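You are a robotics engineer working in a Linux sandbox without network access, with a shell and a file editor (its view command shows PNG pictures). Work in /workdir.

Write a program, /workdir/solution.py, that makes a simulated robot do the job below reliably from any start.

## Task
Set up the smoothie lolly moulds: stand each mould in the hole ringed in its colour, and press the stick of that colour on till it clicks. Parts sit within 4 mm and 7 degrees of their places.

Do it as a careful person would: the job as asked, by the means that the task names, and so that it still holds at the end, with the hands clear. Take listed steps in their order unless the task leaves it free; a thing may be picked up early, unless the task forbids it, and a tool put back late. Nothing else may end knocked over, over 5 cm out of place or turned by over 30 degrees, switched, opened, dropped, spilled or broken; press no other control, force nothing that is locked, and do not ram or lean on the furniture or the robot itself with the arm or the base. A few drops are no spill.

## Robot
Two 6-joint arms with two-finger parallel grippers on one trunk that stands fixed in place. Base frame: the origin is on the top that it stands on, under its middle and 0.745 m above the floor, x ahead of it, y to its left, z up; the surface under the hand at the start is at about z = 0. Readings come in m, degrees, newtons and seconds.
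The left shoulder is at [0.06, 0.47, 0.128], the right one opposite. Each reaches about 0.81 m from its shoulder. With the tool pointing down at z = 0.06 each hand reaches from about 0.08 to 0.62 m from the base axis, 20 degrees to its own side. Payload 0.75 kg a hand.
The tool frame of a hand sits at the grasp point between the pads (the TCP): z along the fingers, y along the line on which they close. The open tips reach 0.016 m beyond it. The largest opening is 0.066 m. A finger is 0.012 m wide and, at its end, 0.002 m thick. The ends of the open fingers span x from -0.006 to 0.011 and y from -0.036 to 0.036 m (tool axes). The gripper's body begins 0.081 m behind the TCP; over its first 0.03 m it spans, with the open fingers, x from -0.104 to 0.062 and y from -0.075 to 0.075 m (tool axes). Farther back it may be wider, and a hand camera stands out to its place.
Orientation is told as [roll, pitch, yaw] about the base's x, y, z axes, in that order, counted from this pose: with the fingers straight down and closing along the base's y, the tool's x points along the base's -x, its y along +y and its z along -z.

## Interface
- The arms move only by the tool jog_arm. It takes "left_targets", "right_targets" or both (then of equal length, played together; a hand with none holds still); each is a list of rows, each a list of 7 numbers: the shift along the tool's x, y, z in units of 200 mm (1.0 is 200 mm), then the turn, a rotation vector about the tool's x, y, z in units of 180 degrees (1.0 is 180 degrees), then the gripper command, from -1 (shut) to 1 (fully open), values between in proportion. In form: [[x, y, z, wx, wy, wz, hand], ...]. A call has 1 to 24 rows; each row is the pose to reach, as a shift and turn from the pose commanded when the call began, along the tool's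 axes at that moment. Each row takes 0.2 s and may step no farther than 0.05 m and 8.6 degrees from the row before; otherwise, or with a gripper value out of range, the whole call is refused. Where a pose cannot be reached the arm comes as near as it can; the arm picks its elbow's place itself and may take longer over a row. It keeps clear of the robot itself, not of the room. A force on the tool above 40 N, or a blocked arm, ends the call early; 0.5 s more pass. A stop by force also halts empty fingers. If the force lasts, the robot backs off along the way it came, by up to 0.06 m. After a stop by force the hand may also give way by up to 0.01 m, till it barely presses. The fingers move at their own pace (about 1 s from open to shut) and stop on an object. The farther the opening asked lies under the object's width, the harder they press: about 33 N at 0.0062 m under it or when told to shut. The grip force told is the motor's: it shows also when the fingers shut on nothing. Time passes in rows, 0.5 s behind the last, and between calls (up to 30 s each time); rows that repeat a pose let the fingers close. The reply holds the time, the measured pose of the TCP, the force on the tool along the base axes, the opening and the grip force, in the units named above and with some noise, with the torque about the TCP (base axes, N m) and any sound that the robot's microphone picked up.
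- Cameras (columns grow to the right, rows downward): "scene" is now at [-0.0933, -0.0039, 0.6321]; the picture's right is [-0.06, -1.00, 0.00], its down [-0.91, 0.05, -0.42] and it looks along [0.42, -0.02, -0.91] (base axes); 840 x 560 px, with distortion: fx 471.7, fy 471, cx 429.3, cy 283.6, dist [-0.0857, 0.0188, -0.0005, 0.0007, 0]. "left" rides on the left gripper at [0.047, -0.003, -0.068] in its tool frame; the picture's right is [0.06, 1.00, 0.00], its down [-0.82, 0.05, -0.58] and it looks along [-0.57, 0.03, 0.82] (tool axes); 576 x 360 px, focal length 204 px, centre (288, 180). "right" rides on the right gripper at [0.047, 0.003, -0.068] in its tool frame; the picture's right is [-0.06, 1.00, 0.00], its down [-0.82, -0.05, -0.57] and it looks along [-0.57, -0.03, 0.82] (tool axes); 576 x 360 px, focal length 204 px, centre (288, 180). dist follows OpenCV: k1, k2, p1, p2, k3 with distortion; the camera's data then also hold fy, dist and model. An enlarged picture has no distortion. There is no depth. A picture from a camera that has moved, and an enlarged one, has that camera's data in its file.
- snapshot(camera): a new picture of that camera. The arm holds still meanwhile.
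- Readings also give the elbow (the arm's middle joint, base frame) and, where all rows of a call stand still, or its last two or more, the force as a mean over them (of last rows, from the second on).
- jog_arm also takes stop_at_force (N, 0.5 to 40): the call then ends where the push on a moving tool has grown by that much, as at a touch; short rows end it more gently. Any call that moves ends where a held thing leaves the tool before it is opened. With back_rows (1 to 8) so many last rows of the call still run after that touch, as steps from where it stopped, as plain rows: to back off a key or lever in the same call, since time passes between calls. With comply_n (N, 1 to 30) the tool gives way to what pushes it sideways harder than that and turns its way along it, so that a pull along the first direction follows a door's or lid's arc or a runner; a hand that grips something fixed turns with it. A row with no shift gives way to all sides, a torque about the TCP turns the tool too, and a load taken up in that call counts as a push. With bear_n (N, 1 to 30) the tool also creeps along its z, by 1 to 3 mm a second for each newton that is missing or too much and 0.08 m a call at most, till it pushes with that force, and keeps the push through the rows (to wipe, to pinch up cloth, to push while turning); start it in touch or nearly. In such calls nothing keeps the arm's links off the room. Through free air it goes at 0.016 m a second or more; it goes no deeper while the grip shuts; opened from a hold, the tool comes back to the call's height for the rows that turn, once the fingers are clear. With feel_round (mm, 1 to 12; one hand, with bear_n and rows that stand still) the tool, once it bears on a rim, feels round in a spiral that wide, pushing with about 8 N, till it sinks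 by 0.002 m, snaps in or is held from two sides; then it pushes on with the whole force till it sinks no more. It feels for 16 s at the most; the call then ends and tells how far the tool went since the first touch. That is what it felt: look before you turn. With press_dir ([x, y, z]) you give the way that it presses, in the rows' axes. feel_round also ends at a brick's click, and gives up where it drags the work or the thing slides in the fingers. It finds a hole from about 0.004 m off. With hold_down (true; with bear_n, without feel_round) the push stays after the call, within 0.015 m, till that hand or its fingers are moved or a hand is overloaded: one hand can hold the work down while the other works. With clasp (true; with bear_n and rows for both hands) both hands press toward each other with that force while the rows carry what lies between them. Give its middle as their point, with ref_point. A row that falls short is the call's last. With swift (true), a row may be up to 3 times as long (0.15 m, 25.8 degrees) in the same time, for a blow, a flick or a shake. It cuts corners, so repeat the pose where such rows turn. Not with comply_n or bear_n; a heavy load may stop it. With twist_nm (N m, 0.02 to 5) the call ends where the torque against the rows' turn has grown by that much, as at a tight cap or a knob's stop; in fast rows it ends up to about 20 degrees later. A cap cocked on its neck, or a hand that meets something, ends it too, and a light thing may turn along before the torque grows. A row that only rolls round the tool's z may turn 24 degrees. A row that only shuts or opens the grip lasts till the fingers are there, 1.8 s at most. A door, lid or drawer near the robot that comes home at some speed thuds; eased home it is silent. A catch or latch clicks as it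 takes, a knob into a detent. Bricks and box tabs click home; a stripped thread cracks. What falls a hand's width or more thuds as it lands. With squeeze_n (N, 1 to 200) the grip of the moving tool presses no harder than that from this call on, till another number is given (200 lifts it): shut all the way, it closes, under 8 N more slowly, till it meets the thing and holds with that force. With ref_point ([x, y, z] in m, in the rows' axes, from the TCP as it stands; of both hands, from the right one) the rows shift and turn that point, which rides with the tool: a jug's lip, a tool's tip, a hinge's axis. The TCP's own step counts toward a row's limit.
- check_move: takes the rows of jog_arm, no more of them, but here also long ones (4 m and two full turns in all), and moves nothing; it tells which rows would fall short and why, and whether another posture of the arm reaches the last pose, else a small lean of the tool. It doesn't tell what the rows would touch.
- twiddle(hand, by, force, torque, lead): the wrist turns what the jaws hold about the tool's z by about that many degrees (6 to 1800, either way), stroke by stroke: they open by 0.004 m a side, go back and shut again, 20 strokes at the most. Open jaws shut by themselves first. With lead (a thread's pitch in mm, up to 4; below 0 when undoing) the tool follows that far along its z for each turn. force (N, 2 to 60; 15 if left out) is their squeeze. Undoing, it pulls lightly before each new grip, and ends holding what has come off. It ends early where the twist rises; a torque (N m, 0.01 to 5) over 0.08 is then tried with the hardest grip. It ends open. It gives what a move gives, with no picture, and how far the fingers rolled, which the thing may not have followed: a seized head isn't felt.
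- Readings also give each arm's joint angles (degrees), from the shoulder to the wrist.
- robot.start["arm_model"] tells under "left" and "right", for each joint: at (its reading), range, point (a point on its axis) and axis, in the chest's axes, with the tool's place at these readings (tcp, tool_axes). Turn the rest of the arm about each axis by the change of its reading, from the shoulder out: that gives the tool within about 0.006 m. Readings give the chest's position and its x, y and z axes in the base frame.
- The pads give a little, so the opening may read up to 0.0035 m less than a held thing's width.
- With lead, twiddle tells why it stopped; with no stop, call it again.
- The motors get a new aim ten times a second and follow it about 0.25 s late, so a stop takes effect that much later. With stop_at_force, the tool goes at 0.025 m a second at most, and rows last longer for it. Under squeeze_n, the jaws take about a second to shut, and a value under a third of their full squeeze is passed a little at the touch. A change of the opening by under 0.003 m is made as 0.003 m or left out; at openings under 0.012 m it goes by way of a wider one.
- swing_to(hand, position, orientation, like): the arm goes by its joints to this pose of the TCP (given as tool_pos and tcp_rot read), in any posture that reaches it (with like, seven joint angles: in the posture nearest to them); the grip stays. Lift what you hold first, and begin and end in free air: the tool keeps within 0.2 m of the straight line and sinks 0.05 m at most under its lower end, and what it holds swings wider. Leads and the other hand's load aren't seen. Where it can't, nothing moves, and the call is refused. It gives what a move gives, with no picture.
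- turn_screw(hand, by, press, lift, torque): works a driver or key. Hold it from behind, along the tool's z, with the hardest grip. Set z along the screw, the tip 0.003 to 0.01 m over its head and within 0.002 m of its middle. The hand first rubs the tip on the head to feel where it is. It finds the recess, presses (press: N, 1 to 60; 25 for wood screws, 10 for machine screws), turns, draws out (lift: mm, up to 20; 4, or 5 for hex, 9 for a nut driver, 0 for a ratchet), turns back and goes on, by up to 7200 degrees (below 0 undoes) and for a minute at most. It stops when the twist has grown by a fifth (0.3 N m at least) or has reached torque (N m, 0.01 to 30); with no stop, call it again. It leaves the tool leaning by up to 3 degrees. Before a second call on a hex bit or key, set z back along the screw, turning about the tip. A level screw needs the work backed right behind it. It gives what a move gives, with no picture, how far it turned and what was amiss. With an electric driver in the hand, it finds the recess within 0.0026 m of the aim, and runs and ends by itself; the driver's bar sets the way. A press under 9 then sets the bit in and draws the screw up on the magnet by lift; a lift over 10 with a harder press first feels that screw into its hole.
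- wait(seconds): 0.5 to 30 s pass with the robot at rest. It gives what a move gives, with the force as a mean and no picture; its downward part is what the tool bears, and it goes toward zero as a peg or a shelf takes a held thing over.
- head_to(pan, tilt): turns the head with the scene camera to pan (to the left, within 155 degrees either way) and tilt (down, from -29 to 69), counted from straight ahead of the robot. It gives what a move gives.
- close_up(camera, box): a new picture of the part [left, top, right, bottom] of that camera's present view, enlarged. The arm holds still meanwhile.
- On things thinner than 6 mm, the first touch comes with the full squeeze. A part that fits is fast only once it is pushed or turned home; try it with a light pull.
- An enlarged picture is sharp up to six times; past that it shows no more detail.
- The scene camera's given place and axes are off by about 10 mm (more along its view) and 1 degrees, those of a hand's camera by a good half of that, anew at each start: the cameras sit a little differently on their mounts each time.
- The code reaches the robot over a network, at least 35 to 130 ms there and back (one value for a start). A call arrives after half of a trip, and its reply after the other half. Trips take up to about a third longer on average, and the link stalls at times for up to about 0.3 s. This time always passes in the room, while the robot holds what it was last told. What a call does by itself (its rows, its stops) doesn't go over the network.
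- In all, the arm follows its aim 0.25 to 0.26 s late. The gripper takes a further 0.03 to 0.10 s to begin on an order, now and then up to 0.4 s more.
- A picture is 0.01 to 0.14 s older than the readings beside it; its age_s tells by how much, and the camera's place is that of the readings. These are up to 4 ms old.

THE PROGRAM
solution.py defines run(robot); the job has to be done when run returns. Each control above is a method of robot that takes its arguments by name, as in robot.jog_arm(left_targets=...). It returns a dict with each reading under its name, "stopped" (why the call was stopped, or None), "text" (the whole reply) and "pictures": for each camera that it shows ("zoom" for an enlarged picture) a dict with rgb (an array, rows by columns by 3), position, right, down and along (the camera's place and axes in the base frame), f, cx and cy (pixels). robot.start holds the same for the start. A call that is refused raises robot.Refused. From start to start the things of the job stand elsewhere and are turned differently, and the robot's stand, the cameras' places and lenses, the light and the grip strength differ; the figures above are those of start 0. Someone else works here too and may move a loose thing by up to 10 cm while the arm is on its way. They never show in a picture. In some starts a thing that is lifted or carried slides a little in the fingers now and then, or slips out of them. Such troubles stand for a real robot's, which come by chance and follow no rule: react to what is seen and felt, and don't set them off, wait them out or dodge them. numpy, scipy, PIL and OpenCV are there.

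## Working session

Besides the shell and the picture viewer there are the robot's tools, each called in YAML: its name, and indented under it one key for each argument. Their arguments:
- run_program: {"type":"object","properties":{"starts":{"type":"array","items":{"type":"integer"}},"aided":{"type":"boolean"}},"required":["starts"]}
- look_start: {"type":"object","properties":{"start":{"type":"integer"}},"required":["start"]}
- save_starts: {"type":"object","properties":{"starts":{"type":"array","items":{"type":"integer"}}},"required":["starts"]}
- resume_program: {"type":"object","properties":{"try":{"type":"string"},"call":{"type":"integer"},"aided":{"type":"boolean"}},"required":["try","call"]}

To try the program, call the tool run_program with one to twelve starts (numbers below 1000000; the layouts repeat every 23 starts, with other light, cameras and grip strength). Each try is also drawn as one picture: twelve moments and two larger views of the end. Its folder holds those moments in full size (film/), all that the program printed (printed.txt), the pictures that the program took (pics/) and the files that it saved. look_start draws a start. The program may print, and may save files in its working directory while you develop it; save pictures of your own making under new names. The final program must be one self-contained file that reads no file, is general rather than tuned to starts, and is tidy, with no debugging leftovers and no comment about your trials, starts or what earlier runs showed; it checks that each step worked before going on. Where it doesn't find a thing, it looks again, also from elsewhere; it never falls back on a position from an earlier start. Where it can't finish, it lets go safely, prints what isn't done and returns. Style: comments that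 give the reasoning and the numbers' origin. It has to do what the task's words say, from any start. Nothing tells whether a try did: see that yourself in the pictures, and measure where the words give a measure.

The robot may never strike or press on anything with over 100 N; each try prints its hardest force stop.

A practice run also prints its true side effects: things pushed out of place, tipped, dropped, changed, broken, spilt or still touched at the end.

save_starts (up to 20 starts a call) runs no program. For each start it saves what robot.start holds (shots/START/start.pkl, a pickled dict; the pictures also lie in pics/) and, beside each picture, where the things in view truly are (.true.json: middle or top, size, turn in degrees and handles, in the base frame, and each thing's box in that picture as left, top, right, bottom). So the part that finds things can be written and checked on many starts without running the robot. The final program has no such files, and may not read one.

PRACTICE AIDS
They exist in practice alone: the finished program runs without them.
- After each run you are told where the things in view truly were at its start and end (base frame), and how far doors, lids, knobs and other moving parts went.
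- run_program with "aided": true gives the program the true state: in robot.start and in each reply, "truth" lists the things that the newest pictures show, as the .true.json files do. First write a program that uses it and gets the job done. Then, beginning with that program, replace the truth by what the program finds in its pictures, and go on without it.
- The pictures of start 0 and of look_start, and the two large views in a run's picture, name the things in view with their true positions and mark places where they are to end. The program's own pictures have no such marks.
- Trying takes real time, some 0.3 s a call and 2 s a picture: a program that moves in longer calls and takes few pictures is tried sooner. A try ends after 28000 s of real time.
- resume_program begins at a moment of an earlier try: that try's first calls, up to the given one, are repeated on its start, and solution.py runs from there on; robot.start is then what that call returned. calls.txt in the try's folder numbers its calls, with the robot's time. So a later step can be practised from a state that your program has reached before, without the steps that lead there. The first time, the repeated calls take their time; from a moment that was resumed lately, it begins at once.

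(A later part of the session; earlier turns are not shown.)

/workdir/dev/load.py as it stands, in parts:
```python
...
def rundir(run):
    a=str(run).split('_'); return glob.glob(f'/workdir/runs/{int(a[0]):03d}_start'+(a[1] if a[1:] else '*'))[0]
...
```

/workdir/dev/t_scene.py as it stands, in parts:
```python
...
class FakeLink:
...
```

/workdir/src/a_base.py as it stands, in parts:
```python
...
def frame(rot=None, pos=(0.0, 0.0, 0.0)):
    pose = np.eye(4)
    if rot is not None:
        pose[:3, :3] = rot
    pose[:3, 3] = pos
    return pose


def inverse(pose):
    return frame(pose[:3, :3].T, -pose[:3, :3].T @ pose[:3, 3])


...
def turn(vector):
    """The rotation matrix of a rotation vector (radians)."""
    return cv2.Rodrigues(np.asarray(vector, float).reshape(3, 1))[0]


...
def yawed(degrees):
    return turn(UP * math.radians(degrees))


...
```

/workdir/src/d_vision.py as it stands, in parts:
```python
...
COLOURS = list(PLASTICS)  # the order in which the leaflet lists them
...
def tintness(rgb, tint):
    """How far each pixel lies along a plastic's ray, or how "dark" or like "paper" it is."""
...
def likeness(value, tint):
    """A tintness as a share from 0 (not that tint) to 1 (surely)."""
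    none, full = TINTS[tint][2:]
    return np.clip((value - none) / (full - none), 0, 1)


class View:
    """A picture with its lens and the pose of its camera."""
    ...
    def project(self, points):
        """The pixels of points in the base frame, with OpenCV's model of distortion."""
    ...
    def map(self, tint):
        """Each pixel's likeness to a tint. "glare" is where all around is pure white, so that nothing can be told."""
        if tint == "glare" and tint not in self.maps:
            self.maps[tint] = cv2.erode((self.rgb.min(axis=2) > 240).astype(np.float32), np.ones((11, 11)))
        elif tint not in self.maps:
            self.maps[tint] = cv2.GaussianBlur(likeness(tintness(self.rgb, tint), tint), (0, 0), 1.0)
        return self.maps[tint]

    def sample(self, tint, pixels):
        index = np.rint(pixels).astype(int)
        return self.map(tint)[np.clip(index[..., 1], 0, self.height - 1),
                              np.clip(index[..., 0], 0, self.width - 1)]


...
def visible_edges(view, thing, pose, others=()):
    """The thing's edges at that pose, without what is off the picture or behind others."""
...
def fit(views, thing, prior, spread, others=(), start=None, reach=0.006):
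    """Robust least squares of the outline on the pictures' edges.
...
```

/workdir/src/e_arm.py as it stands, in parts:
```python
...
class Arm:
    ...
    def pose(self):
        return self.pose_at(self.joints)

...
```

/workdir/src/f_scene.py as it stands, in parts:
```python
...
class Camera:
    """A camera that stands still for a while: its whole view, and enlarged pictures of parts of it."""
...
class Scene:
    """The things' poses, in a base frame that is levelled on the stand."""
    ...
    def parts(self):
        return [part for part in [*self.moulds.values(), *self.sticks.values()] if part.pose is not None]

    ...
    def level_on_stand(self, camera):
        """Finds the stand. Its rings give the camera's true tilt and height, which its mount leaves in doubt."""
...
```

```bash
cd /workdir; cat > dev/t_saved.py <<'E'
"""Replays the first survey from a try's saved pictures (zooms are matched by their aim)."""
from load import *
import os
def pic(path):
    p=json.load(open(path[:-4]+'.json')); p['rgb']=cv2.imread(path)[:,:,::-1].copy(); return p
class SavedLink:
    def __init__(s,d,first):
        s.whole=pic(f'{d}/pics/{first}_scene.png'); s.n=0
        s.zooms=[]
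        for f in sorted(glob.glob(d+'/pics/*.png')):
            n=os.path.basename(f)
            if n[:3]<=first: continue
            if 'zoom' not in n: break
            s.zooms.append((n,pic(f)))
    def picture(s,cam,box=None):
        v=View(s.whole)
        if box is None: return v
        mid=np.array([(box[0]+box[2])/2,(box[1]+box[3])/2]); c=cv2.undistortPoints(((mid-v.centre)/v.focal).reshape(1,1,2),np.eye(3),np.array(v.dist))[0,0]
        d,n,p=min(((np.linalg.norm((np.array(p['rgb'].shape[1::-1])/2-[p['cx'],p['cy']])/p['f']-c)*v.focal[0],n,p) for n,p in s.zooms),key=lambda e:e[0])
        if d<25: print('   zoom',n,round(d)); return View(p)
        print('   zoom made up',mid)
        p=s.whole; k=1.6; f=p['f']*k
        c=cv2.undistortPoints(((np.array([[[box[0],box[1]]]],float)-v.centre)/v.focal),np.eye(3),np.array(v.dist))[0,0]
        u,w=np.meshgrid(np.arange(int((box[2]-box[0])*k))/f+c[0],np.arange(int((box[3]-box[1])*k))/f+c[1]); v.pose=np.eye(4)
        px=v.project(np.stack([u,w,u*0+1],-1)).astype(np.float32)
        return View(dict(p,rgb=cv2.remap(p['rgb'],px,None,cv2.INTER_CUBIC),f=f,fy=f,cx=-c[0]*f+.5,cy=-c[1]*f+.5,dist=None))
class A:
    def __init__(s,y): s.shoulder=np.array([.06,y,.128])
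def survey(run,first='006'):
    sc=Scene(SavedLink(rundir(run),first),[A(.47),A(-.47)])
    sc.level_on_stand(Camera(sc.head_picture)); sc.survey(); return sc
if __name__=='__main__':
    STATE['quiet']=False
    globals()['dbg']=lambda *a: print(*[ (f'q{x.quality:.2f} n{x.count} {np.round(x.pose[:3,3],3)}' if isinstance(x,Fit) else x) for x in a])
    import load; load.dbg=dbg
    sc=survey(sys.argv[1],*sys.argv[2:])
    for p in sc.parts(): print(p,np.round(p.pose[:3,3],3))
E
cat dev/hooks.py | head -60; cd dev; python3 t_saved.py 32_5003
```

```text
# ======================= development hooks =======================
import pickle, traceback, time, os
_LOG = []; STATE = dict(n=0, truth={}, job=None, pic=0, quiet=False)
np.set_printoptions(suppress=True, linewidth=200, precision=1)
def desc4(p):
    lean = angle_between(p[:3, 2], -UP) * (1 if p[2, 0] <= 0 else -1)
    return f"{np.round(p[:3,3]*1000,1)} h{heading_of(p,1)-90:.0f}/l{lean:.1f}"
def _fmt(a, prev):
    if isinstance(a, Fit):
        s = f"q{a.quality:.2f} n{a.count}"
        if getattr(prev, "pose", 0) is None: s += f" tilt{tilt_of(a.pose):.1f}"
        if getattr(prev, "pose", None) is not None: s += f" d{np.round((a.pose-prev.pose)[:3,3]*1000,1)} tilt{tilt_of(a.pose):.1f}"
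        if hasattr(prev, "kind"):
            t = STATE["truth"].get(f"{prev.colour} lolly {prev.kind.replace('lolly','stick')}"); j = STATE["job"]; st = STATE["truth"].get("lolly stand")
            if t and st:
                c = apply(a.pose, [0, 0, -.043 if prev.kind == "mould" else -.008]); sp = j.scene.stand.pose
                c = yawed(-heading_of(sp)) @ (c - sp[:3, 3]) + np.r_[st["centre"][:2], .062]
                s += f" TRUE-err{np.round((c-t['centre'])*1000,1)} t{t['tilt']}"
        return s
    if hasattr(a, "kind"): return f"{a.colour}-{a.kind}"
    if isinstance(a, Stand): return "stand"
    if isinstance(a, np.ndarray) and a.shape == (4, 4): return desc4(a)
    if isinstance(a, str) and "clock" in a:
        return " | ".join(l for l in a.split("\n") if not any(k in l for k in ("_tool_pos", "_tcp_rot", "joint", "elbow", "chest", "head pan", "_torque", "truth", "_width", "finger_force")))
    if isinstance(a, float): return f"{a:.4g}"
    return str(a)
_fit0 = fit
def fit(views, thing, prior, spread, others=(), start=None, reach=0.006):
    f = _fit0(views, thing, prior, spread, others, start, reach); f.args = (views[-1], thing, prior, spread, others); return f
def _plain(o): return dict({k: v for k, v in o.__dict__.items() if k not in ("members", "failures")}, cls=type(o).__name__)
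def _case(tag, f):
    v, thing, prior, spread, others = f.args; thing = getattr(thing, "part", thing); j = STATE["job"]; st = STATE["truth"].get("lolly stand")
    t = STATE["truth"].get(f"{thing.colour} lolly {thing.kind.replace('lolly','stick')}") if hasattr(thing, "kind") else None
    with open("cases.pkl", "ab") as out:
        pickle.dump(dict(tag=tag, n=v.n, pose=v.pose, blinds=v.blinds, gap=v.gap, thing=_plain(thing), prior=prior, spread=spread, others=[_plain(o) for o in others],
                         found=f.pose, truth=t, st=st, stand=j.scene.stand.pose), out)
_view0 = View.__init__
def _view1(self, p): _view0(self, p); self.n = STATE["n"]
View.__init__ = _view1
def dbg(*args):
    if STATE.get("out"):
        for a in args:
            if isinstance(a, Fit) and args[0] not in ("sight", "stand", "guess"): _case(args[0], a)
    if args[0] == "SETBACK" and STATE.get("out"):
        STATE.setdefault("sb", []).append(str(args[1]))
        if STATE["sb"].count(str(args[1])) >= 4 or len(STATE["sb"]) > 12: raise RuntimeError("dev stop: " + str(args[1]))
    line = f"[{STATE['n']} p{STATE['pic']}] " + " ".join(_fmt(a, args[i - 1] if i else None) for i, a in enumerate(args))
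    if STATE.get("out"): STATE["out"].write(line + "\n"); STATE["out"].flush()
    elif not STATE["quiet"]: print(line)
class _Spy:
    def __init__(s, robot):
        s.robot, s.start, s.Refused = robot, robot.start, robot.Refused; s.note("start", None, robot.start)
    def note(s, name, k, r):
        for t in r.get("truth") or []:
            if isinstance(t, dict):
                o = STATE["truth"].get(t["name"]); STATE["truth"][t["name"]] = t; j = STATE["job"]
                held = [f"{h.arm.held.colour} lolly" for h in j.handlers if h.arm.held] if j and hasattr(j, "handlers") else []
                if o and "centre" in t and "towel" not in t["name"] and not any(t["name"].startswith(h) for h in held) and (np.linalg.norm(np.subtract(o["centre"], t["centre"])) > 0.005 or abs(o.get("tilt", 0) - t.get("tilt", 0)) > 4):
   zoom 007_zoom.png 2
guess [[ 1.   0.   0.   0.3]
 [ 0.   1.   0.  -0.1]
 [ 0.   0.   1.   0.1]
 [ 0.   0.   0.   1. ]] q1.00 n560 [ 0.3 -0.1  0.1]
   zoom 007_zoom.png 1
stand q1.00 n560 [ 0.3 -0.1  0.1] [0. 0. 0.]
   zoom 008_zoom.png 2
locate purple stick q0.95 n169 [ 0.4 -0.3  0.1] 0.033413824763443636 2
   zoom 009_zoom.png 2
locate blue stick q0.95 n167 [ 0.3 -0.3  0.1] 0.03327791172454462 2
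   zoom 010_zoom.png 2
locate green stick q0.97 n179 [ 0.2 -0.3  0.1] 0.03694026835694502 2
   zoom 012_zoom.png 1
locate yellow stick q0.93 n162 [ 0.2 -0.3  0.1] 0.029933977809500287 3
   zoom 013_zoom.png 2
locate orange stick q0.95 n177 [ 0.4 -0.3  0.1] 0.02836937757994153 5
   zoom 015_zoom.png 2
locate red stick q0.97 n180 [ 0.3 -0.3  0.1] 0.0366646931777975 2
   zoom 016_zoom.png 3
locate purple mould q0.82 n194 [0.3 0.3 0. ] 0.020654143258031606 3
   zoom 017_zoom.png 3
locate blue mould q0.94 n299 [0.3 0.1 0.1] 0.05157328724148742 2
   zoom 019_zoom.png 4
locate green mould q0.88 n292 [0.4 0.2 0.1] 0.046776730410833106 2
   zoom 020_zoom.png 4
locate yellow mould q0.93 n299 [0.2 0.2 0.1] 0.024586482438466 4
   zoom 020_zoom.png 4
locate orange mould q1.00 n196 [0.2 0.2 0.1] 0.04060209275476803 12
   zoom 023_zoom.png 2
locate red mould q0.94 n301 [ 0.4 -0.   0.1] 0.05666689860769658 3
purple mould [0.3 0.3 0. ]
blue mould [0.3 0.1 0.1]
green mould [0.4 0.2 0.1]
yellow mould [0.2 0.2 0.1]
orange mould [0.2 0.2 0.1]
red mould [ 0.4 -0.   0.1]
purple stick [ 0.4 -0.3  0.1]
blue stick [ 0.3 -0.3  0.1]
green stick [ 0.2 -0.3  0.1]
yellow stick [ 0.2 -0.3  0.1]
orange stick [ 0.4 -0.3  0.1]
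red stick [ 0.3 -0.3  0.1]
```

```bash
cd /workdir/dev; cat > t_hue.py <<'E'
from load import *
import os
def ab(rgb):
    log=np.log(rgb+8.); return np.stack([(log[...,0]-log[...,1])*.7071,(log[...,0]+log[...,1]-2*log[...,2])*.4082],-1)
rows=[]
for s in sorted(map(int,os.listdir('../shots'))):
    f=f'../shots/{s}/pics/000_scene'
    if not os.path.exists(f+'.true.json'): continue
    T=json.load(open(f+'.true.json'))['things']; im=cv2.GaussianBlur(cv2.imread(f+'.png')[:,:,::-1].astype(np.float32),(0,0),.8)
    r={}
    for t in T:
        w=t['name'].split()
        if len(w)==3 and w[1]=='lolly' and 'box' in t:
            l,tp,ri,b=t['box']; cx,cy=(l+ri)/2,(tp+b)/2
            if w[2]=='stick': cy=tp+(b-tp)*.4
            px=im[int(cy-5):int(cy+6),int(cx-5):int(cx+6)].reshape(-1,3)
            if len(px)<50: continue
            c=np.median(ab(px),axis=0); r[w[0],w[2]]=(math.degrees(math.atan2(c[1],c[0]))%360,np.hypot(*c))
    rows.append((s,r))
for c in COLOURS:
    for k in ('mould','stick'):
        v=np.array([r[c,k] for s,r in rows if (c,k) in r]); print(c,k,len(v),'angle',np.percentile(v[:,0],[0,2,10,50,90,98,100]).round(),'chroma',np.percentile(v[:,1],[0,2,10,50,90,100]).round(2))
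print(T[0])
E
python3 t_hue.py
cat > /tmp/q.py <<'E'
from t_saved import *
import load
def ab(rgb):
    log=np.log(rgb+8.); return np.stack([(log[...,0]-log[...,1])*.7071,(log[...,0]+log[...,1]-2*log[...,2])*.4082],-1)
d=rundir('32_5003')
for n,(x,y) in (('020_zoom',(.56,.58)),('020_zoom',(.43,.41)),('007_zoom',(.62,.12)),('015_zoom',(.23,.93)),('015_zoom',(.35,.2)),('007_zoom',(.44,.63)),('007_zoom',(.655,.6)),('007_zoom',(.05,.5)),('020_zoom',(.8,.2))):
    im=pic(f'{d}/pics/{n}.png')['rgb'].astype(np.float32); h,w=im.shape[:2]; px=im[int(y*h)-3:int(y*h)+4,int(x*w)-3:int(x*w)+4].reshape(-1,3).mean(0); c=ab(px)
    print(n,x,y,px,round(math.degrees(math.atan2(c[1],c[0]))),round(float(np.hypot(*c)),2),[round(float(likeness(tintness(px,t),t)),2) for t in ('yellow','orange','red')])
E
cp /tmp/q.py q.py; python3 q.py
```

```text
purple mould 160 angle [310. 314. 316. 326. 335. 343. 345.] chroma [0.3 0.3 0.3 0.3 0.4 0.4]
purple stick 160 angle [308. 311. 315. 320. 325. 330. 331.] chroma [0.4 0.4 0.4 0.4 0.5 0.5]
blue mould 160 angle [230. 238. 239. 241. 243. 244. 245.] chroma [0.3 0.3 0.4 0.4 0.6 0.7]
blue stick 160 angle [234. 236. 237. 238. 240. 241. 241.] chroma [0.5 0.5 0.5 0.6 0.6 0.7]
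green mould 160 angle [115. 116. 120. 127. 135. 308. 322.] chroma [0.3 0.3 0.4 0.4 0.5 0.5]
green stick 160 angle [119. 120. 122. 127. 132. 134. 140.] chroma [0.5 0.6 0.6 0.6 0.7 0.7]
yellow mould 160 angle [75. 76. 77. 79. 80. 81. 82.] chroma [0.7 0.7 0.7 0.8 0.9 0.9]
yellow stick 160 angle [79. 80. 81. 81. 82. 83. 84.] chroma [1.1 1.1 1.2 1.4 1.4 1.5]
orange mould 160 angle [61. 63. 64. 66. 67. 68. 72.] chroma [0.7 0.7 0.9 1.  1.3 1.4]
orange stick 160 angle [61. 62. 62. 64. 65. 66. 67.] chroma [0.9 0.9 1.  1.1 1.1 1.2]
red mould 160 angle [27. 29. 32. 35. 37. 38. 40.] chroma [0.6 0.6 0.7 0.8 0.8 0.8]
red stick 160 angle [31. 33. 34. 36. 37. 38. 39.] chroma [0.8 0.9 1.  1.  1.1 1.1]
{'name': 'red lolly mould', 'centre': [0.284, 0.157, 0.055], 'size': [0.042, 0.042, 0.086], 'yaw': 165.0, 'tilt': 0, 'foot_top_z': [0.012, 0.098], 'box': [288, 291, 322, 335]}
020_zoom 0.56 0.58 [147.8  73.6  25. ] 66 1.1 [0.5, 1.0, 0.0]
020_zoom 0.43 0.41 [214.2 122.9  47.8] 68 0.99 [0.64, 0.8, 0.0]
007_zoom 0.62 0.12 [143.3 112.   36.7] 80 0.92 [1.0, 0.16, 0.0]
015_zoom 0.23 0.93 [197.4 168.8  77.4] 81 0.66 [0.94, 0.06, 0.0]
015_zoom 0.35 0.2 [203.4 126.5  83.8] 57 0.59 [0.0, 0.54, 0.0]
007_zoom 0.44 0.63 [221.8 175.5 158. ] 47 0.24 [0.0, 0.12, 0.01]
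007_zoom 0.655 0.6 [227.7 198.3 117.1] 79 0.47 [0.62, 0.09, 0.0]
007_zoom 0.05 0.5 [156.1 156.6 155.5] 117 0.0 [0.0, 0.0, 0.0]
020_zoom 0.8 0.2 [163.7 164.6 161. ] 104 0.02 [0.0, 0.0, 0.0]
```

```bash
cd /workdir/dev; cat > t_hue2.py <<'E'
"""Per saved start: hue and likenesses inside the warm-coloured parts, at their true poses."""
import os; os.chdir('/workdir'); import sys; sys.path.insert(0,'/workdir/dev')
from t_scene import *
def ab(rgb):
    log=np.log(rgb+8.); return np.stack([(log[...,0]-log[...,1])*.7071,(log[...,0]+log[...,1]-2*log[...,2])*.4082],-1)
out=[]
Scene.find_sheets=lambda s,v: None
for s in sorted(map(int,os.listdir('shots')))[int(sys.argv[1])::2]:
    d=pickle.load(open(f'shots/{s}/start.pkl','rb')); T={t['name']:t for t in json.load(open(f'shots/{s}/pics/000_scene.true.json'))['things']}
    sc=Scene(FakeLink(d),[A(.47),A(-.47)]); cam=Camera(sc.head_picture)
    if not sc.level_on_stand(cam): continue
    E=frame(None,T['lolly stand']['centre'][:2]+[.062])@inverse(sc.stand.pose); v=cam.whole
    for part in [*sc.moulds.values(),*sc.sticks.values()]:
        t=T.get(f'{part.colour} lolly {part.kind}')
        if not t: continue
        best=None
        for h in ([t['yaw']] if t['tilt']<10 else t['yaw']+np.arange(0,360,90)):
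            rot=yawed(h)@turn([0,math.radians(t['tilt']),0]); pose=inverse(E)@frame(rot,t['centre']+rot@[0,0,.043 if part.kind=='mould' else .008])
            f=fit([v],part,pose,(1,10,.008,.001),[sc.stand],reach=.008)
            if best is None or f.quality>best.quality: best=f
        if best.quality<.6: continue
        edges=visible_edges(v,part,best.pose,[sc.stand]); px=np.vstack([v.project(e.points) for e in edges]); inw=np.vstack([px+(px.mean(0)-px)*k for k in (.25,.5,.75)])
        i=np.rint(inw).astype(int); rgb=v.rgb[i[:,1].clip(0,v.height-1),i[:,0].clip(0,v.width-1)]; c=np.median(ab(rgb),axis=0)
        out.append((s,part.colour,part.kind,t['tilt'],best.quality,math.degrees(math.atan2(c[1],c[0]))%360,float(np.hypot(*c)),{k:float(v.sample(k,inw).mean()) for k in COLOURS}))
pickle.dump(out,open(f'/tmp/hue{sys.argv[1]}.pkl','wb'))
E
(OMP_NUM_THREADS=1 python3 t_hue2.py 0 & OMP_NUM_THREADS=1 python3 t_hue2.py 1; wait) 2>&1 | tail
cat > t_hue3.py <<'E'
import pickle,numpy as np
np.set_printoptions(precision=2,suppress=True,linewidth=200)
D=pickle.load(open('/tmp/hue0.pkl','rb'))+pickle.load(open('/tmp/hue1.pkl','rb'))
P=[0,2,10,50,90,98,100]
for c in ('purple','blue','green','yellow','orange','red'):
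    for k in ('mould','stick'):
        R=[r for r in D if r[1]==c and r[2]==k]
        print(c,k,len(R),'hue',np.percentile([r[5] for r in R],P).round(),'own',np.percentile([r[7][c] for r in R],P[:4]),'rival',np.percentile([max(v for q,v in r[7].items() if q!=c) for r in R],P[3:]),'own-rival',np.percentile([r[7][c]-max(v for q,v in r[7].items() if q!=c) for r in R],P[:4]))
H={(r[0],r[1],r[2]):r[5] for r in D}
for c in ('yellow','orange'):
    print(c,np.percentile([H[s,c,'mould']-(H[s,'yellow','stick']+H[s,'orange','stick'])/2 for s in {r[0] for r in D} if all(k in H for k in ((s,c,'mould'),(s,'yellow','stick'),(s,'orange','stick')))],P))
E
python3 t_hue3.py
```

```text
purple mould 140 hue [310. 311. 314. 322. 331. 335. 340.] own [0.46 0.58 0.7  0.85] rival [0.   0.02 0.05 0.06] own-rival [0.45 0.57 0.68 0.85]
purple stick 143 hue [305. 306. 309. 315. 321. 326. 328.] own [0.84 0.88 0.91 0.95] rival [0. 0. 0. 0.] own-rival [0.84 0.88 0.91 0.95]
blue mould 143 hue [237. 238. 238. 240. 242. 243. 243.] own [0.6  0.79 0.82 0.87] rival [0.   0.   0.01 0.01] own-rival [0.59 0.79 0.82 0.87]
blue stick 143 hue [235. 237. 238. 239. 241. 242. 243.] own [0.84 0.92 0.96 0.99] rival [0. 0. 0. 0.] own-rival [0.84 0.92 0.96 0.99]
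green mould 143 hue [115. 117. 121. 128. 137. 315. 334.] own [0.16 0.26 0.72 0.93] rival [0.01 0.12 0.54 0.57] own-rival [-0.35 -0.28  0.62  0.91]
green stick 143 hue [124. 124. 127. 132. 137. 139. 140.] own [0.9  0.92 0.96 0.99] rival [0. 0. 0. 0.] own-rival [0.9  0.92 0.96 0.99]
yellow mould 143 hue [75. 76. 78. 80. 81. 82. 83.] own [0.73 0.77 0.83 0.97] rival [0.17 0.24 0.3  0.33] own-rival [0.48 0.55 0.62 0.79]
yellow stick 143 hue [78. 79. 79. 80. 81. 82. 83.] own [0.84 0.86 0.9  0.97] rival [0.14 0.18 0.24 0.29] own-rival [0.67 0.72 0.75 0.82]
orange mould 135 hue [64. 65. 65. 66. 67. 68. 68.] own [0.64 0.71 0.81 0.93] rival [0.53 0.66 0.73 0.8 ] own-rival [0.13 0.2  0.25 0.36]
orange stick 143 hue [59. 60. 61. 63. 64. 65. 66.] own [0.68 0.68 0.73 0.78] rival [0.23 0.31 0.35 0.4 ] own-rival [0.37 0.45 0.49 0.55]
red mould 142 hue [25. 28. 31. 35. 37. 39. 40.] own [0.61 0.73 0.87 0.97] rival [0.04 0.14 0.17 0.21] own-rival [0.6  0.72 0.82 0.9 ]
red stick 143 hue [30. 31. 32. 34. 36. 36. 37.] own [0.81 0.84 0.88 0.95] rival [0.03 0.06 0.09 0.11] own-rival [0.76 0.78 0.84 0.91]
yellow [ 4.98  5.19  5.91  8.31  9.75 10.56 11.68]
orange [-7.96 -7.21 -6.28 -5.19 -4.23 -3.59 -3.27]
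```

View /workdir/runs/032_start5007/film.png

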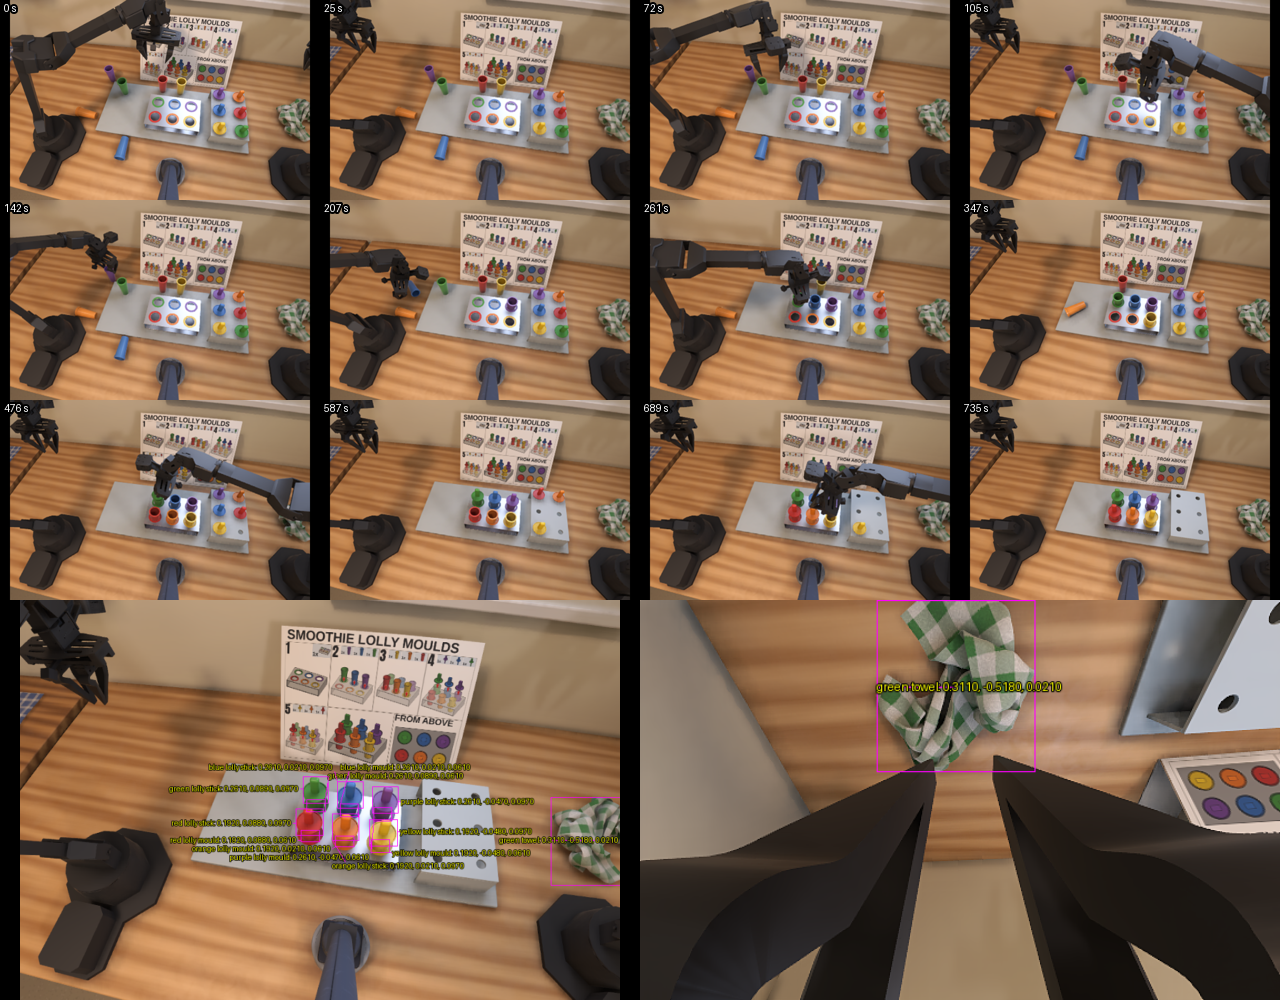

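View /workdir/runs/032_start5011/film.png

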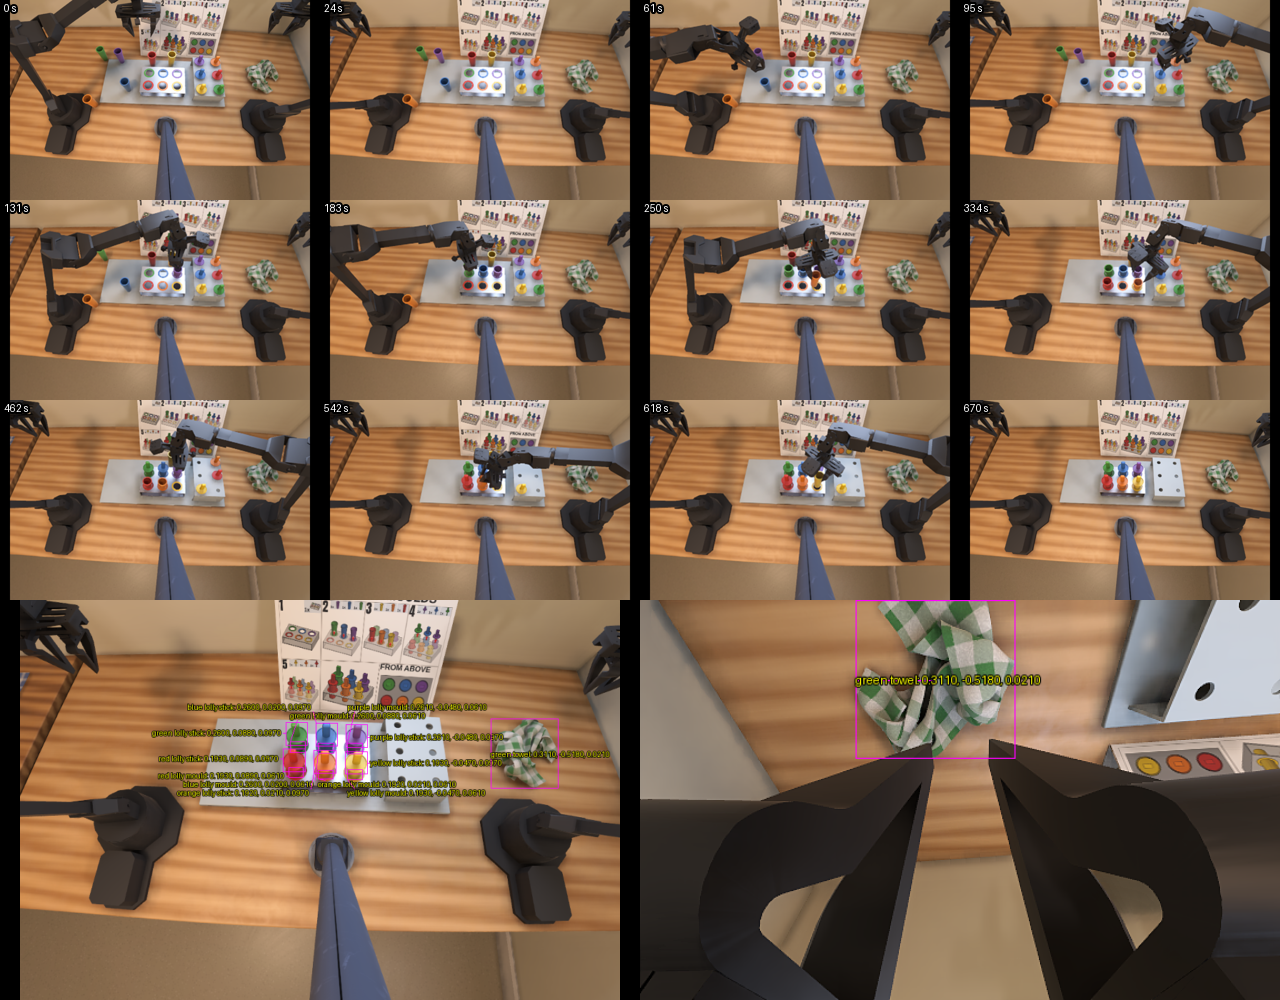

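```bash
cd /workdir; ls runs/032_start5007/pics | grep png | tr '\n' ' ' | sed 's/.png//g'; echo; echo; ls runs/032_start5011/pics | grep png | tr '\n' ' '| sed 's/.png//g'; cat src/g_plan.py
```

```text
000_left 000_right 000_scene 004_scene 005_zoom 006_scene 007_zoom 008_zoom 009_zoom 010_zoom 011_zoom 013_zoom 014_zoom 016_zoom 017_zoom 018_zoom 019_zoom 021_zoom 022_zoom 024_zoom 025_zoom 027_zoom 028_zoom 030_zoom 031_zoom 033_zoom 036_left 040_left 043_left 045_left 048_left 050_left 053_left 056_scene 057_zoom 060_right 064_right 066_right 069_right 071_right 074_right 076_right 079_scene 080_zoom 082_left 084_left 091_left 094_left 098_left 106_left 112_left 114_left 119_left 121_left 128_left 138_left 140_left 146_left 149_left 151_left 160_left 162_left 164_left 169_left 171_left 174_left 179_left 184_right 186_right 192_right 195_right 198_right 204_right 221_left 223_left 228_left 231_left 240_scene 241_zoom 242_zoom 243_zoom 244_zoom 245_zoom 246_zoom 247_zoom 248_zoom 249_zoom 250_zoom 251_zoom 252_zoom 253_zoom 276_left 278_left 283_left 287_left 293_left 309_left 311_left 316_left 319_left 321_left 330_left 332_left 334_left 339_left 341_left 344_left 350_left 356_right 358_right 363_right 365_right 368_right 376_right 378_right 380_right 385_right 388_right 391_right 402_right 404_right 406_right 413_right 415_right 418_right 430_right 432_right 434_right 438_right 440_right 445_right 450_left 452_left 459_left 462_left 465_left 476_left 480_right 482_right 488_right 491_right 498_right 510_right 512_right 514_right 520_right 522_right 526_right 538_right 541_scene 542_zoom 543_zoom 544_zoom 545_zoom 546_zoom 547_zoom 548_zoom 

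000_left 000_right 000_scene 004_scene 005_zoom 006_scene 007_zoom 008_zoom 009_zoom 010_zoom 011_zoom 013_zoom 014_zoom 015_zoom 017_zoom 018_zoom 019_zoom 021_zoom 022_zoom 026_left 030_left 033_left 035_left 038_left 040_left 043_left 046_scene 047_zoom 050_right 054_right 056_right 059_right 061_right 064_right 066_right 069_scene 070_zoom 072_left 075_left 082_left 084_left 089_left 095_left 097_left 099_left 104_left 107_left 111_left 120_left 123_left 125_left 132_left 134_left 139_left 150_left 199_left 201_left 209_scene 210_zoom 211_zoom 212_zoom 213_zoom 214_zoom 215_zoom 216_zoom 217_zoom 218_zoom 219_zoom 220_zoom 221_zoom 222_zoom 273_left 275_left 279_left 284_left 287_left 297_left 346_left 352_scene 353_zoom 354_zoom 355_zoom 356_zoom 357_zoom 358_zoom 359_zoom 360_zoom 361_zoom 362_zoom 363_zoom 364_zoom 365_zoom 366_zoom 367_zoom 368_zoom 370_left 372_left 380_left 383_left 386_left 390_left 395_right 397_right 401_right 403_right 406_right 417_right 423_right 425_right 434_right 436_right 439_right 451_right 453_right 455_right 460_right 463_right 467_right 478_right 481_right 483_right 488_right 490_right 495_right 507_right 509_right 511_right 515_right 518_right 522_right 532_right 535_right 537_right 541_right 544_right 548_right 558_right 560_right 562_right 567_right 569_right 572_right 574_right 582_right 585_scene 586_zoom 587_zoom 588_zoom 589_zoom 590_zoom 591_zoom 592_zoom 593_zoom 594_zoom 595_zoom 598_right 600_right 609_right 613_right 615_right 623_right 625_right 627_right 633_right 635_right 639_right 650_right 652_scene 653_zoom 654_zoom 655_zoom 656_zoom 657_zoom 658_zoom 659_zoom 

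# --------------------------------------------------------------------------
# Choosing grasps and routes that reach, and that touch nothing.
# --------------------------------------------------------------------------

PAD = np.array([0.0026, 0.0, 0.0])  # the middle of the pads lies beside the TCP
TAKING_GAP, LEAVING_GAP = 0.018, 0.010  # how much wider than a part the fingers open
LAST_RESORT = 10  # the cost of a pose with no margin; an easy pose costs 0, an awkward one about 3
PICK_RISE = 0.07  # high enough for a look at the part, and to draw a stick's blade from its socket


def raised(pose, height):
    return shifted(pose, UP * height)


def hand_spheres(opening):
    """The hand as spheres (x, y, z, radius) in the tool's frame, from the robot's description.

    The radii are the room that is asked for: little at the fingers, more at the body.
    """
    spheres = []
    for back in np.linspace(0, 0.096, 17):
        xs = max(-0.004 - 0.36 * back, -0.03), 0.009 + 0.2 * back
        ys = opening / 2, opening / 2 + 0.002 + 0.42 * back
        spheres += [(x, side * y, 0.0163 - back, 0.002) for x in np.linspace(*xs, 3) for y in ys for side in (-1, 1)]
    boxes = (((-0.038, -0.078, -0.115), (0.038, 0.078, -0.081), 0.007),  # the fingers' rail
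             ((-0.108, -0.035, -0.160), (-0.040, 0.035, -0.085), 0.007),  # the bracket on its back
             ((0.038, -0.014, -0.105), (0.062, 0.014, -0.059), 0.005))  # the camera
    for low, high, radius in boxes:
        axes = [np.linspace(a, b, int((b - a) / 0.019) + 2) for a, b in zip(low, high)]
        spheres += [point + (radius,) for point in itertools.product(*axes) if np.isin(point, low + high).any()]
    return np.array(spheres + [(0, 0, z, 0.045) for z in (-0.14, -0.17, -0.2)])


class Planner:
    """Plans for one arm among the things of the scene."""

    def __init__(self, arm, scene):
        self.arm, self.scene = arm, scene
        self.hands = {}

    def clearance(self, joints, opening, but=(), load=None):
        """The least room round the hand, the forearm and a load (its points in the tool's frame), up to 0.03."""
        opening = round(opening, 3)
        if opening not in self.hands:
            self.hands[opening] = hand_spheres(opening)
        hand = self.hands[opening]
        if load is not None:
            hand = np.vstack([hand, np.c_[load, np.zeros(len(load))]])
        pose, points, _ = self.arm.chain.forward(joints + self.arm.zeros)
        forearm = apply(self.arm.foot, np.linspace(points[4], points[2], 8))
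        centres = np.vstack([apply(self.arm.foot @ pose @ self.arm.tip, hand[:, :3]), forearm])
        radii = np.r_[hand[:, 3], [0.045] * len(forearm)]
        distance = room(centres, self.scene.solids(but) + self.scene.robot_parts, 0.03 + radii)
        return min((np.minimum(distance, centres[:, 2]) - radii).min(), 0.03)

    def strain(self, joints):
        """What a posture costs: a stretched elbow or wrist aims poorly, and a joint near its end has no reserve.

        The last degrees of each range are kept for the corrections that a close look will ask for.
        """
        kept = np.array([2.5, 2, 9, 2, 4, 4])
        reserve = np.minimum(joints - self.arm.limits[:, 0], self.arm.limits[:, 1] - joints) - kept
        return ((np.clip(1 - reserve / [5, 15, 30, 15, 25, 20], 0, 1) ** 2).sum() * 2.5
                + LAST_RESORT * max((-reserve / kept).max(), 0))

    def near_foot(self, joints):
        """Here the robot keeps more room to itself than its shape suggests, so it has to be asked."""
        points = apply(self.arm.chain.pose(joints), [[0, 0, 0], [0, 0, -0.1]]) - self.arm.shoulder
        return points[0, 2] < 0.1 and np.hypot(points[:, 0], points[:, 1]).min() < 0.225

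    def column(self, pose, rise, opening, but):
        """The cost of going straight down to a pose from that far above it; infinite if it cannot be done."""
        postures = [self.arm.solve(raised(pose, height)) for height in np.linspace(rise, 0, 4)]
        if any(joints is None for joints in postures) or np.abs(np.diff(postures, axis=0)).max() > 25:
            return math.inf
        least = 0.03
        for joints in postures[::-1]:
            least = min(least, self.clearance(joints, opening, but))
            if least < -0.0015:
                return math.inf
        if self.near_foot(postures[-1]):
            # A close look may still shift the pose by some millimetres towards the foot.
            inward = unit(self.arm.shoulder * [1, 1, 0] - pose[:3, 3])
            nearer = self.arm.solve(shifted(pose, 0.006 * inward - 0.003 * UP))
            approach = np.linspace(self.arm.joints, postures[0], 19)[1:]
            if nearer is None or not self.arm.permits([*approach, *postures, nearer]):
                return math.inf
        # 8 mm of room is ample for a calibrated arm; 1.5 mm too little uses up most of the spheres' own margin.
        tightness = 3 * (max(0.008 - least, 0) / 0.008) ** 2 + LAST_RESORT * max(-least / 0.0015, 0)
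        return max(map(self.strain, postures)) + tightness

    def route(self, goal):
        """Joint postures from here to the goal that keep 15 mm from everything, by way of higher poses if need be."""
        arm, start = self.arm, self.arm.joints
        load = None if arm.held is None else apply(arm.hold, np.vstack(arm.held.pieces)[::4])

        def room_at(joints):
            if tuple(joints) not in rooms:
                rooms[tuple(joints)] = self.clearance(joints, max(arm.opening, arm.aim_opening), (arm.held,), load)
            return rooms[tuple(joints)]

        def detours(joints):
            pose = arm.pose_at(joints)
            inward = unit((arm.shoulder - pose[:3, 3]) * [1, 1, 0])
            options = [arm.solve(shifted(pose, UP * rise + inward * pull))
                       for rise in (0, 0.03, 0.06, 0.1, 0.15) for pull in (0, 0.06, 0.14) if rise or pull]
            return [joints] + [option for option in options if option is not None and abs(option[5] - joints[5]) < 90]

        def leg(a, b):
            far = np.linalg.norm(arm.pose_at(a)[:3, 3] - arm.pose_at(b)[:3, 3])
            count = int(max(far / 0.022, np.abs(b - a).max() / 4, np.abs(b - a)[[0, 3, 5]].sum() / 7)) + 1
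            return [] if a is b else list(np.linspace(a, b, count + 1)[1:])

        def free(a, b):
            if (id(a), id(b)) not in checked:
                checked[id(a), id(b)] = all(step_free(*step) for step in zip([a] + leg(a, b), leg(a, b)))
            return checked[id(a), id(b)]

        def step_free(a, b):
            """A step is as long as a handle is wide, so near a thing the postures within it count too."""
            if min(room_at(a), room_at(b)) >= 0.028:
                return True
            return all(room_at(joints) >= wanted(joints) for joints in np.linspace(b, a, 4, endpoint=False))

        def wanted(joints):
            """Near its two ends the route may be as tight as they are."""
            place = arm.pose_at(joints)[:3, 3]
            return min([0.015] + [tight - 0.002 + 0.1 * np.linalg.norm(place - end) for end, tight in ends])

        rooms, checked = {}, {}
        ends = [(arm.pose_at(joints)[:3, 3], room_at(joints)) for joints in (start, goal)]
        pairs = itertools.product(detours(start), detours(goal))
        for a, b in sorted(pairs, key=lambda pair: np.linalg.norm(np.diff([start, *pair, goal], axis=0), axis=1).sum()):
            if free(start, a) and free(b, goal) and free(a, b):
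                path = leg(start, a) + leg(a, b) + leg(b, goal)
                if not any(map(self.near_foot, path)) or arm.permits(path):
                    return path
        raise Setback(f"the {arm.side} arm finds no free route")

    def travel(self, pose):
        goal = self.arm.solve(pose)
        if goal is None:
            raise Setback(f"the {self.arm.side} arm cannot reach that far")
        self.arm.follow(self.route(goal))

    def best_pose(self, poses, rise, opening, but):
        """Of (extra cost, pose) pairs, the cheapest to go down to, with its whole cost."""
        best = (math.inf, None)
        for extra, pose in sorted(poses, key=lambda entry: entry[0]):
            if extra >= best[0]:
                break
            best = min(best, (extra + self.column(pose, rise, opening, but), pose), key=lambda entry: entry[0])
        return best

    def twist(self, pose):
        """A small cost for a hand that is turned far from the line of its arm."""
        joints = self.arm.solve(pose)
        if joints is None:
            return math.inf
        return (joints[5] / 120) ** 2 + (joints[3] / 60) ** 2 + min(self.strain(joints), 5) / 2

    def view_poses(self, count):
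        """Poses, as different as can be, from which the hand's camera sees all the rings."""
        arm, stand = self.arm, self.scene.stand
        holes = apply(stand.pose, HOLES)
        steps = np.linspace(-0.18, 0.18, 7)
        options = []
        for heading, lean, x, y, z in itertools.product(range(0, 360, 40), (0, 25), steps, steps, (0.2, 0.26)):
            pose = frame(aimed(heading, lean), stand.pose[:3, 3] * [1, 1, 0] + [x, y, z])
            arm.lens.pose = pose @ arm.mount
            spots = arm.lens.project(holes) / [arm.lens.width, arm.lens.height]
            distance = np.linalg.norm(arm.lens.pose[:3, 3] - stand.pose[:3, 3])
            # The fingers cover the picture's lower part; from over 0.3 m the rings are too thin.
            if (spots > 0.15).all() and (spots < (0.85, 0.62)).all() and distance < 0.31:
                joints = arm.solve(pose)
                if joints is not None and self.strain(joints) < 1 and abs(joints[5]) < 130:
                    options.append(joints)
        chosen, weights = [], np.array([2, 1.5, 1.5, 1.5, 1.5, 0.5])
        while options and len(chosen) < count:
            gaps = [min(np.linalg.norm((joints - other) * weights) for other in chosen) if chosen
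                    else -np.linalg.norm(joints[3:] - arm.joints[3:]) for joints in options]
            joints = options.pop(int(np.argmax(gaps)))
            if self.clearance(joints, FULL_OPENING) > 0.028:
                chosen.append(joints)
        return chosen[:1] + sorted(chosen[1:], key=lambda joints: joints[5])


class Grasp:
    """A family of holds on a part for one arm. Its cost is a lower bound until it has been checked."""

    def __init__(self, planner, part, number, width, family):
        self.planner, self.part, self.width = planner, part, width
        self.name = planner, number
        # A grasp that has failed on this part gives way to the next best.
        penalty = 1.5 * part.failures[self.name]
        self.unchecked = [(extra + planner.twist(pose) + penalty, pose) for extra, pose in family]
        self.cost, self.pose = min(self.unchecked, key=lambda entry: entry[0])

    def check(self):
        """Picks the family's best pose that the hand can go down to, and gives its cost."""
        if self.unchecked:
            opening = self.width + TAKING_GAP
            self.cost, self.pose = self.planner.best_pose(self.unchecked, PICK_RISE, opening, (self.part,))
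            self.unchecked = None
        return self.cost


def rim_pinch(stick, roll, side):
    """Where a fallen stick's handle is boxed in, its tray still stands out. The tips stop 2 mm short of the plug."""
    axis = stick.pose[:3, 2]
    out = turn(axis * math.radians(roll)) @ unit(UP - axis * axis[2])
    rot = np.c_[side * np.cross(out, axis), side * axis, -out]
    return frame(rot, apply(stick.pose, [0, 0, TRAY_HEIGHT / 2]) + out * (PLUG_RADIUS + 0.002 + 0.016) - rot @ PAD)


def grip_pose(part, along, rot, back=0.0):
    """The tool's pose that has the pads on a place along the part's axis, or that far back from it."""
    return frame(rot, apply(part.pose, [0, 0, along]) - rot @ (PAD + [0, 0, back]))


def lying_families(part):
    """Leaning towards the part's lower end shares the quarter turn between taking it and setting it down."""
    families, tilt, towards = [], tilt_of(part.pose), heading_of(part.pose, 2) + 180
    # If need be the hand rolls about a round part, though that brings one finger close to the table.
    rolls = ((0, 0), (15, 5), (-15, 5)) if part.kind == "mould" else ((0, 0),)
    for (along, width, cost), lean in itertools.product(part.grips, (35, 45, 25, 55, 12, 0, -15, -30)):
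        if part.kind == "mould" or tilt - lean < 103:  # else the fingers would meet the tray
            back = 0.005 if width > 2 * NECK_RADIUS else 0.009  # the very tips hold it, to spare the table
            for rot in (aimed(towards, lean), aimed(towards + 180, -lean)):
                rolled = [(risk, turn(part.pose[:3, 2] * math.radians(roll)) @ rot) for roll, risk in rolls]
                families.append((width, [(cost + risk, grip_pose(part, along, rot, back)) for risk, rot in rolled]))
    if part.kind == "stick" and 45 < tilt < 155:
        families += [(TRAY_HEIGHT, [(4, rim_pinch(part, roll, side))])
                     for roll in (0, 25, -25, 50, -50) for side in (1, -1)]
    return families


def grasp_families(part):
    """Ways to take a part: its width there, and (cost, tool pose) pairs that hold it alike but for its spin."""
    if tilt_of(part.pose) > 15:
        return lying_families(part)
    along, width, _ = part.grips[0]
    if part.kind == "mould":
        sides = [(width, 0, range(0, 360, 5))]
    else:
        # A handle's broad faces give the firmer hold.
        broad = heading_of(part.pose) + 90
        sides = [(2 * HANDLE_HALF[0], 0, (broad, broad + 180)), (2 * HANDLE_HALF[1], 3, (broad + 90, broad + 270))]
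    # The hand leans only where the arm's reach or a neighbour asks for it.
    return [(width, [(cost + (lean / 25) ** 2, grip_pose(part, along, aimed(heading, lean))) for heading in headings])
            for width, cost, headings in sides for lean in (0, 12, 24, 36, 45)]


def grasps(planners, part):
    """The grasps that are within an arm's reach, the most promising first."""
    found = [Grasp(planner, part, number, *family)
             for number, family in enumerate(grasp_families(part)) for planner in planners]
    return sorted((grasp for grasp in found if grasp.cost < math.inf), key=lambda grasp: grasp.cost)


class Goal:
    """A place for a part: its pose there, how far above that it is free, and what it goes into."""

    def __init__(self, part, pose, rise, into=None):
        self.part, self.pose, self.rise, self.into = part, pose, rise, into
        self.costs = {}

    def distance(self, pose):
        """How far off the place is; one where the part would lie counts as farther."""
        return np.linalg.norm(self.pose[:3, 3] - pose[:3, 3]) + 0.2 * (tilt_of(self.pose) > 45)

    def is_free(self, scene):
        """Whether no other part is in the way down to it."""
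        points = apply(self.pose, np.vstack(self.part.pieces)[::4] * [0.9, 0.9, 1])
        points = np.vstack([points + UP * height for height in np.arange(0, self.rise, 0.01)])
        return room(points, [part for part in scene.parts() if part not in (self.part, self.into)]).min() > 0

    def release(self, planner, width, hold):
        """The cost and the tool's pose for the best of the spins that leave the part looking the same."""
        spins = range(0, 360, 360 if tilt_of(self.pose) > 45 else 15 if self.part.kind == "mould" else 180)
        poses = [self.pose @ frame(yawed(spin)) @ inverse(hold) for spin in spins]
        options = [(planner.twist(pose), pose) for pose in poses]
        return planner.best_pose(options, self.rise, width + LEAVING_GAP, (self.part,))

    def best_carry(self, options, bound=math.inf):
        """The cost of the cheapest carry to this place and its grasp, if that is under the bound."""
        best = None
        for grasp in options:
            if grasp.cost < bound:
                # Setting down depends on the hold alone, not on where the part was taken.
                hold = inverse(grasp.pose) @ self.part.pose
                key = grasp.planner, grasp.width, *np.round(np.r_[hold[:3, 2] * 30, hold[:3, 3] * 500])
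                if key not in self.costs:
                    self.costs[key] = self.release(grasp.planner, grasp.width, hold)[0]
                if grasp.cost + self.costs[key] < bound and grasp.check() + self.costs[key] < bound:
                    bound, best = grasp.cost + self.costs[key], grasp
        return bound if best else math.inf, best


def seat(scene, part):
    """Where a part belongs: a mould on the stand's floor, a stick on its mould, facing the front."""
    stand, mould = scene.stand, scene.moulds[part.colour]
    mouth = raised(stand.pose @ frame(None, stand.holes[part.colour]), STAND_FLOOR + MOULD_LENGTH - STAND_TOP)
    if part.kind != "stick":
        return Goal(part, mouth, STAND_TOP - STAND_FLOOR + 0.012, stand)
    return Goal(part, frame(mouth[:3, :3], mould.pose[:3, 3]), BLADE_DEPTH + 0.012, mould)


def spare_goals(scene, part):
    """Places where a part can wait for a new grasp: free sockets for a stick, free ground for a mould."""
    if part.kind == "stick":
        goals = [Goal(part, frame(scene.board.pose[:3, :3] @ yawed(yaw), socket), BLADE_DEPTH + 0.012)
                 for yaw in (0, 90, 30, -30, 60, -60) for socket in scene.sockets]
        goals = [goal for goal in goals if goal.is_free(scene)]
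    else:
        goals = [Goal(part, frame(None, point + UP * MOULD_LENGTH), 0.03) for point in scene.free_ground(part, 0.025)]
    if tilt_of(part.pose) > 45:
        # What lies may be laid down again, turned so that an arm can stand it up.
        tilt, height = min(part.rests, key=lambda rest: abs(rest[0] - tilt_of(part.pose)))
        level = yawed(-heading_of(part.pose, 2)) @ part.pose[:3, :3]
        level = swing(level[:, 2], turn([0, math.radians(tilt), 0])[:, 2]) @ level
        size = (part.bounds[1, 2] - part.bounds[0, 2]) / 2 + 0.007
        for point, heading in itertools.product(list(scene.free_ground(part, size))[::2], range(0, 360, 45)):
            rot = yawed(heading) @ level
            goals.append(Goal(part, frame(rot, point + UP * height - rot @ part.bounds.mean(axis=0) * [1, 1, 0]), 0.03))
    return goals
```

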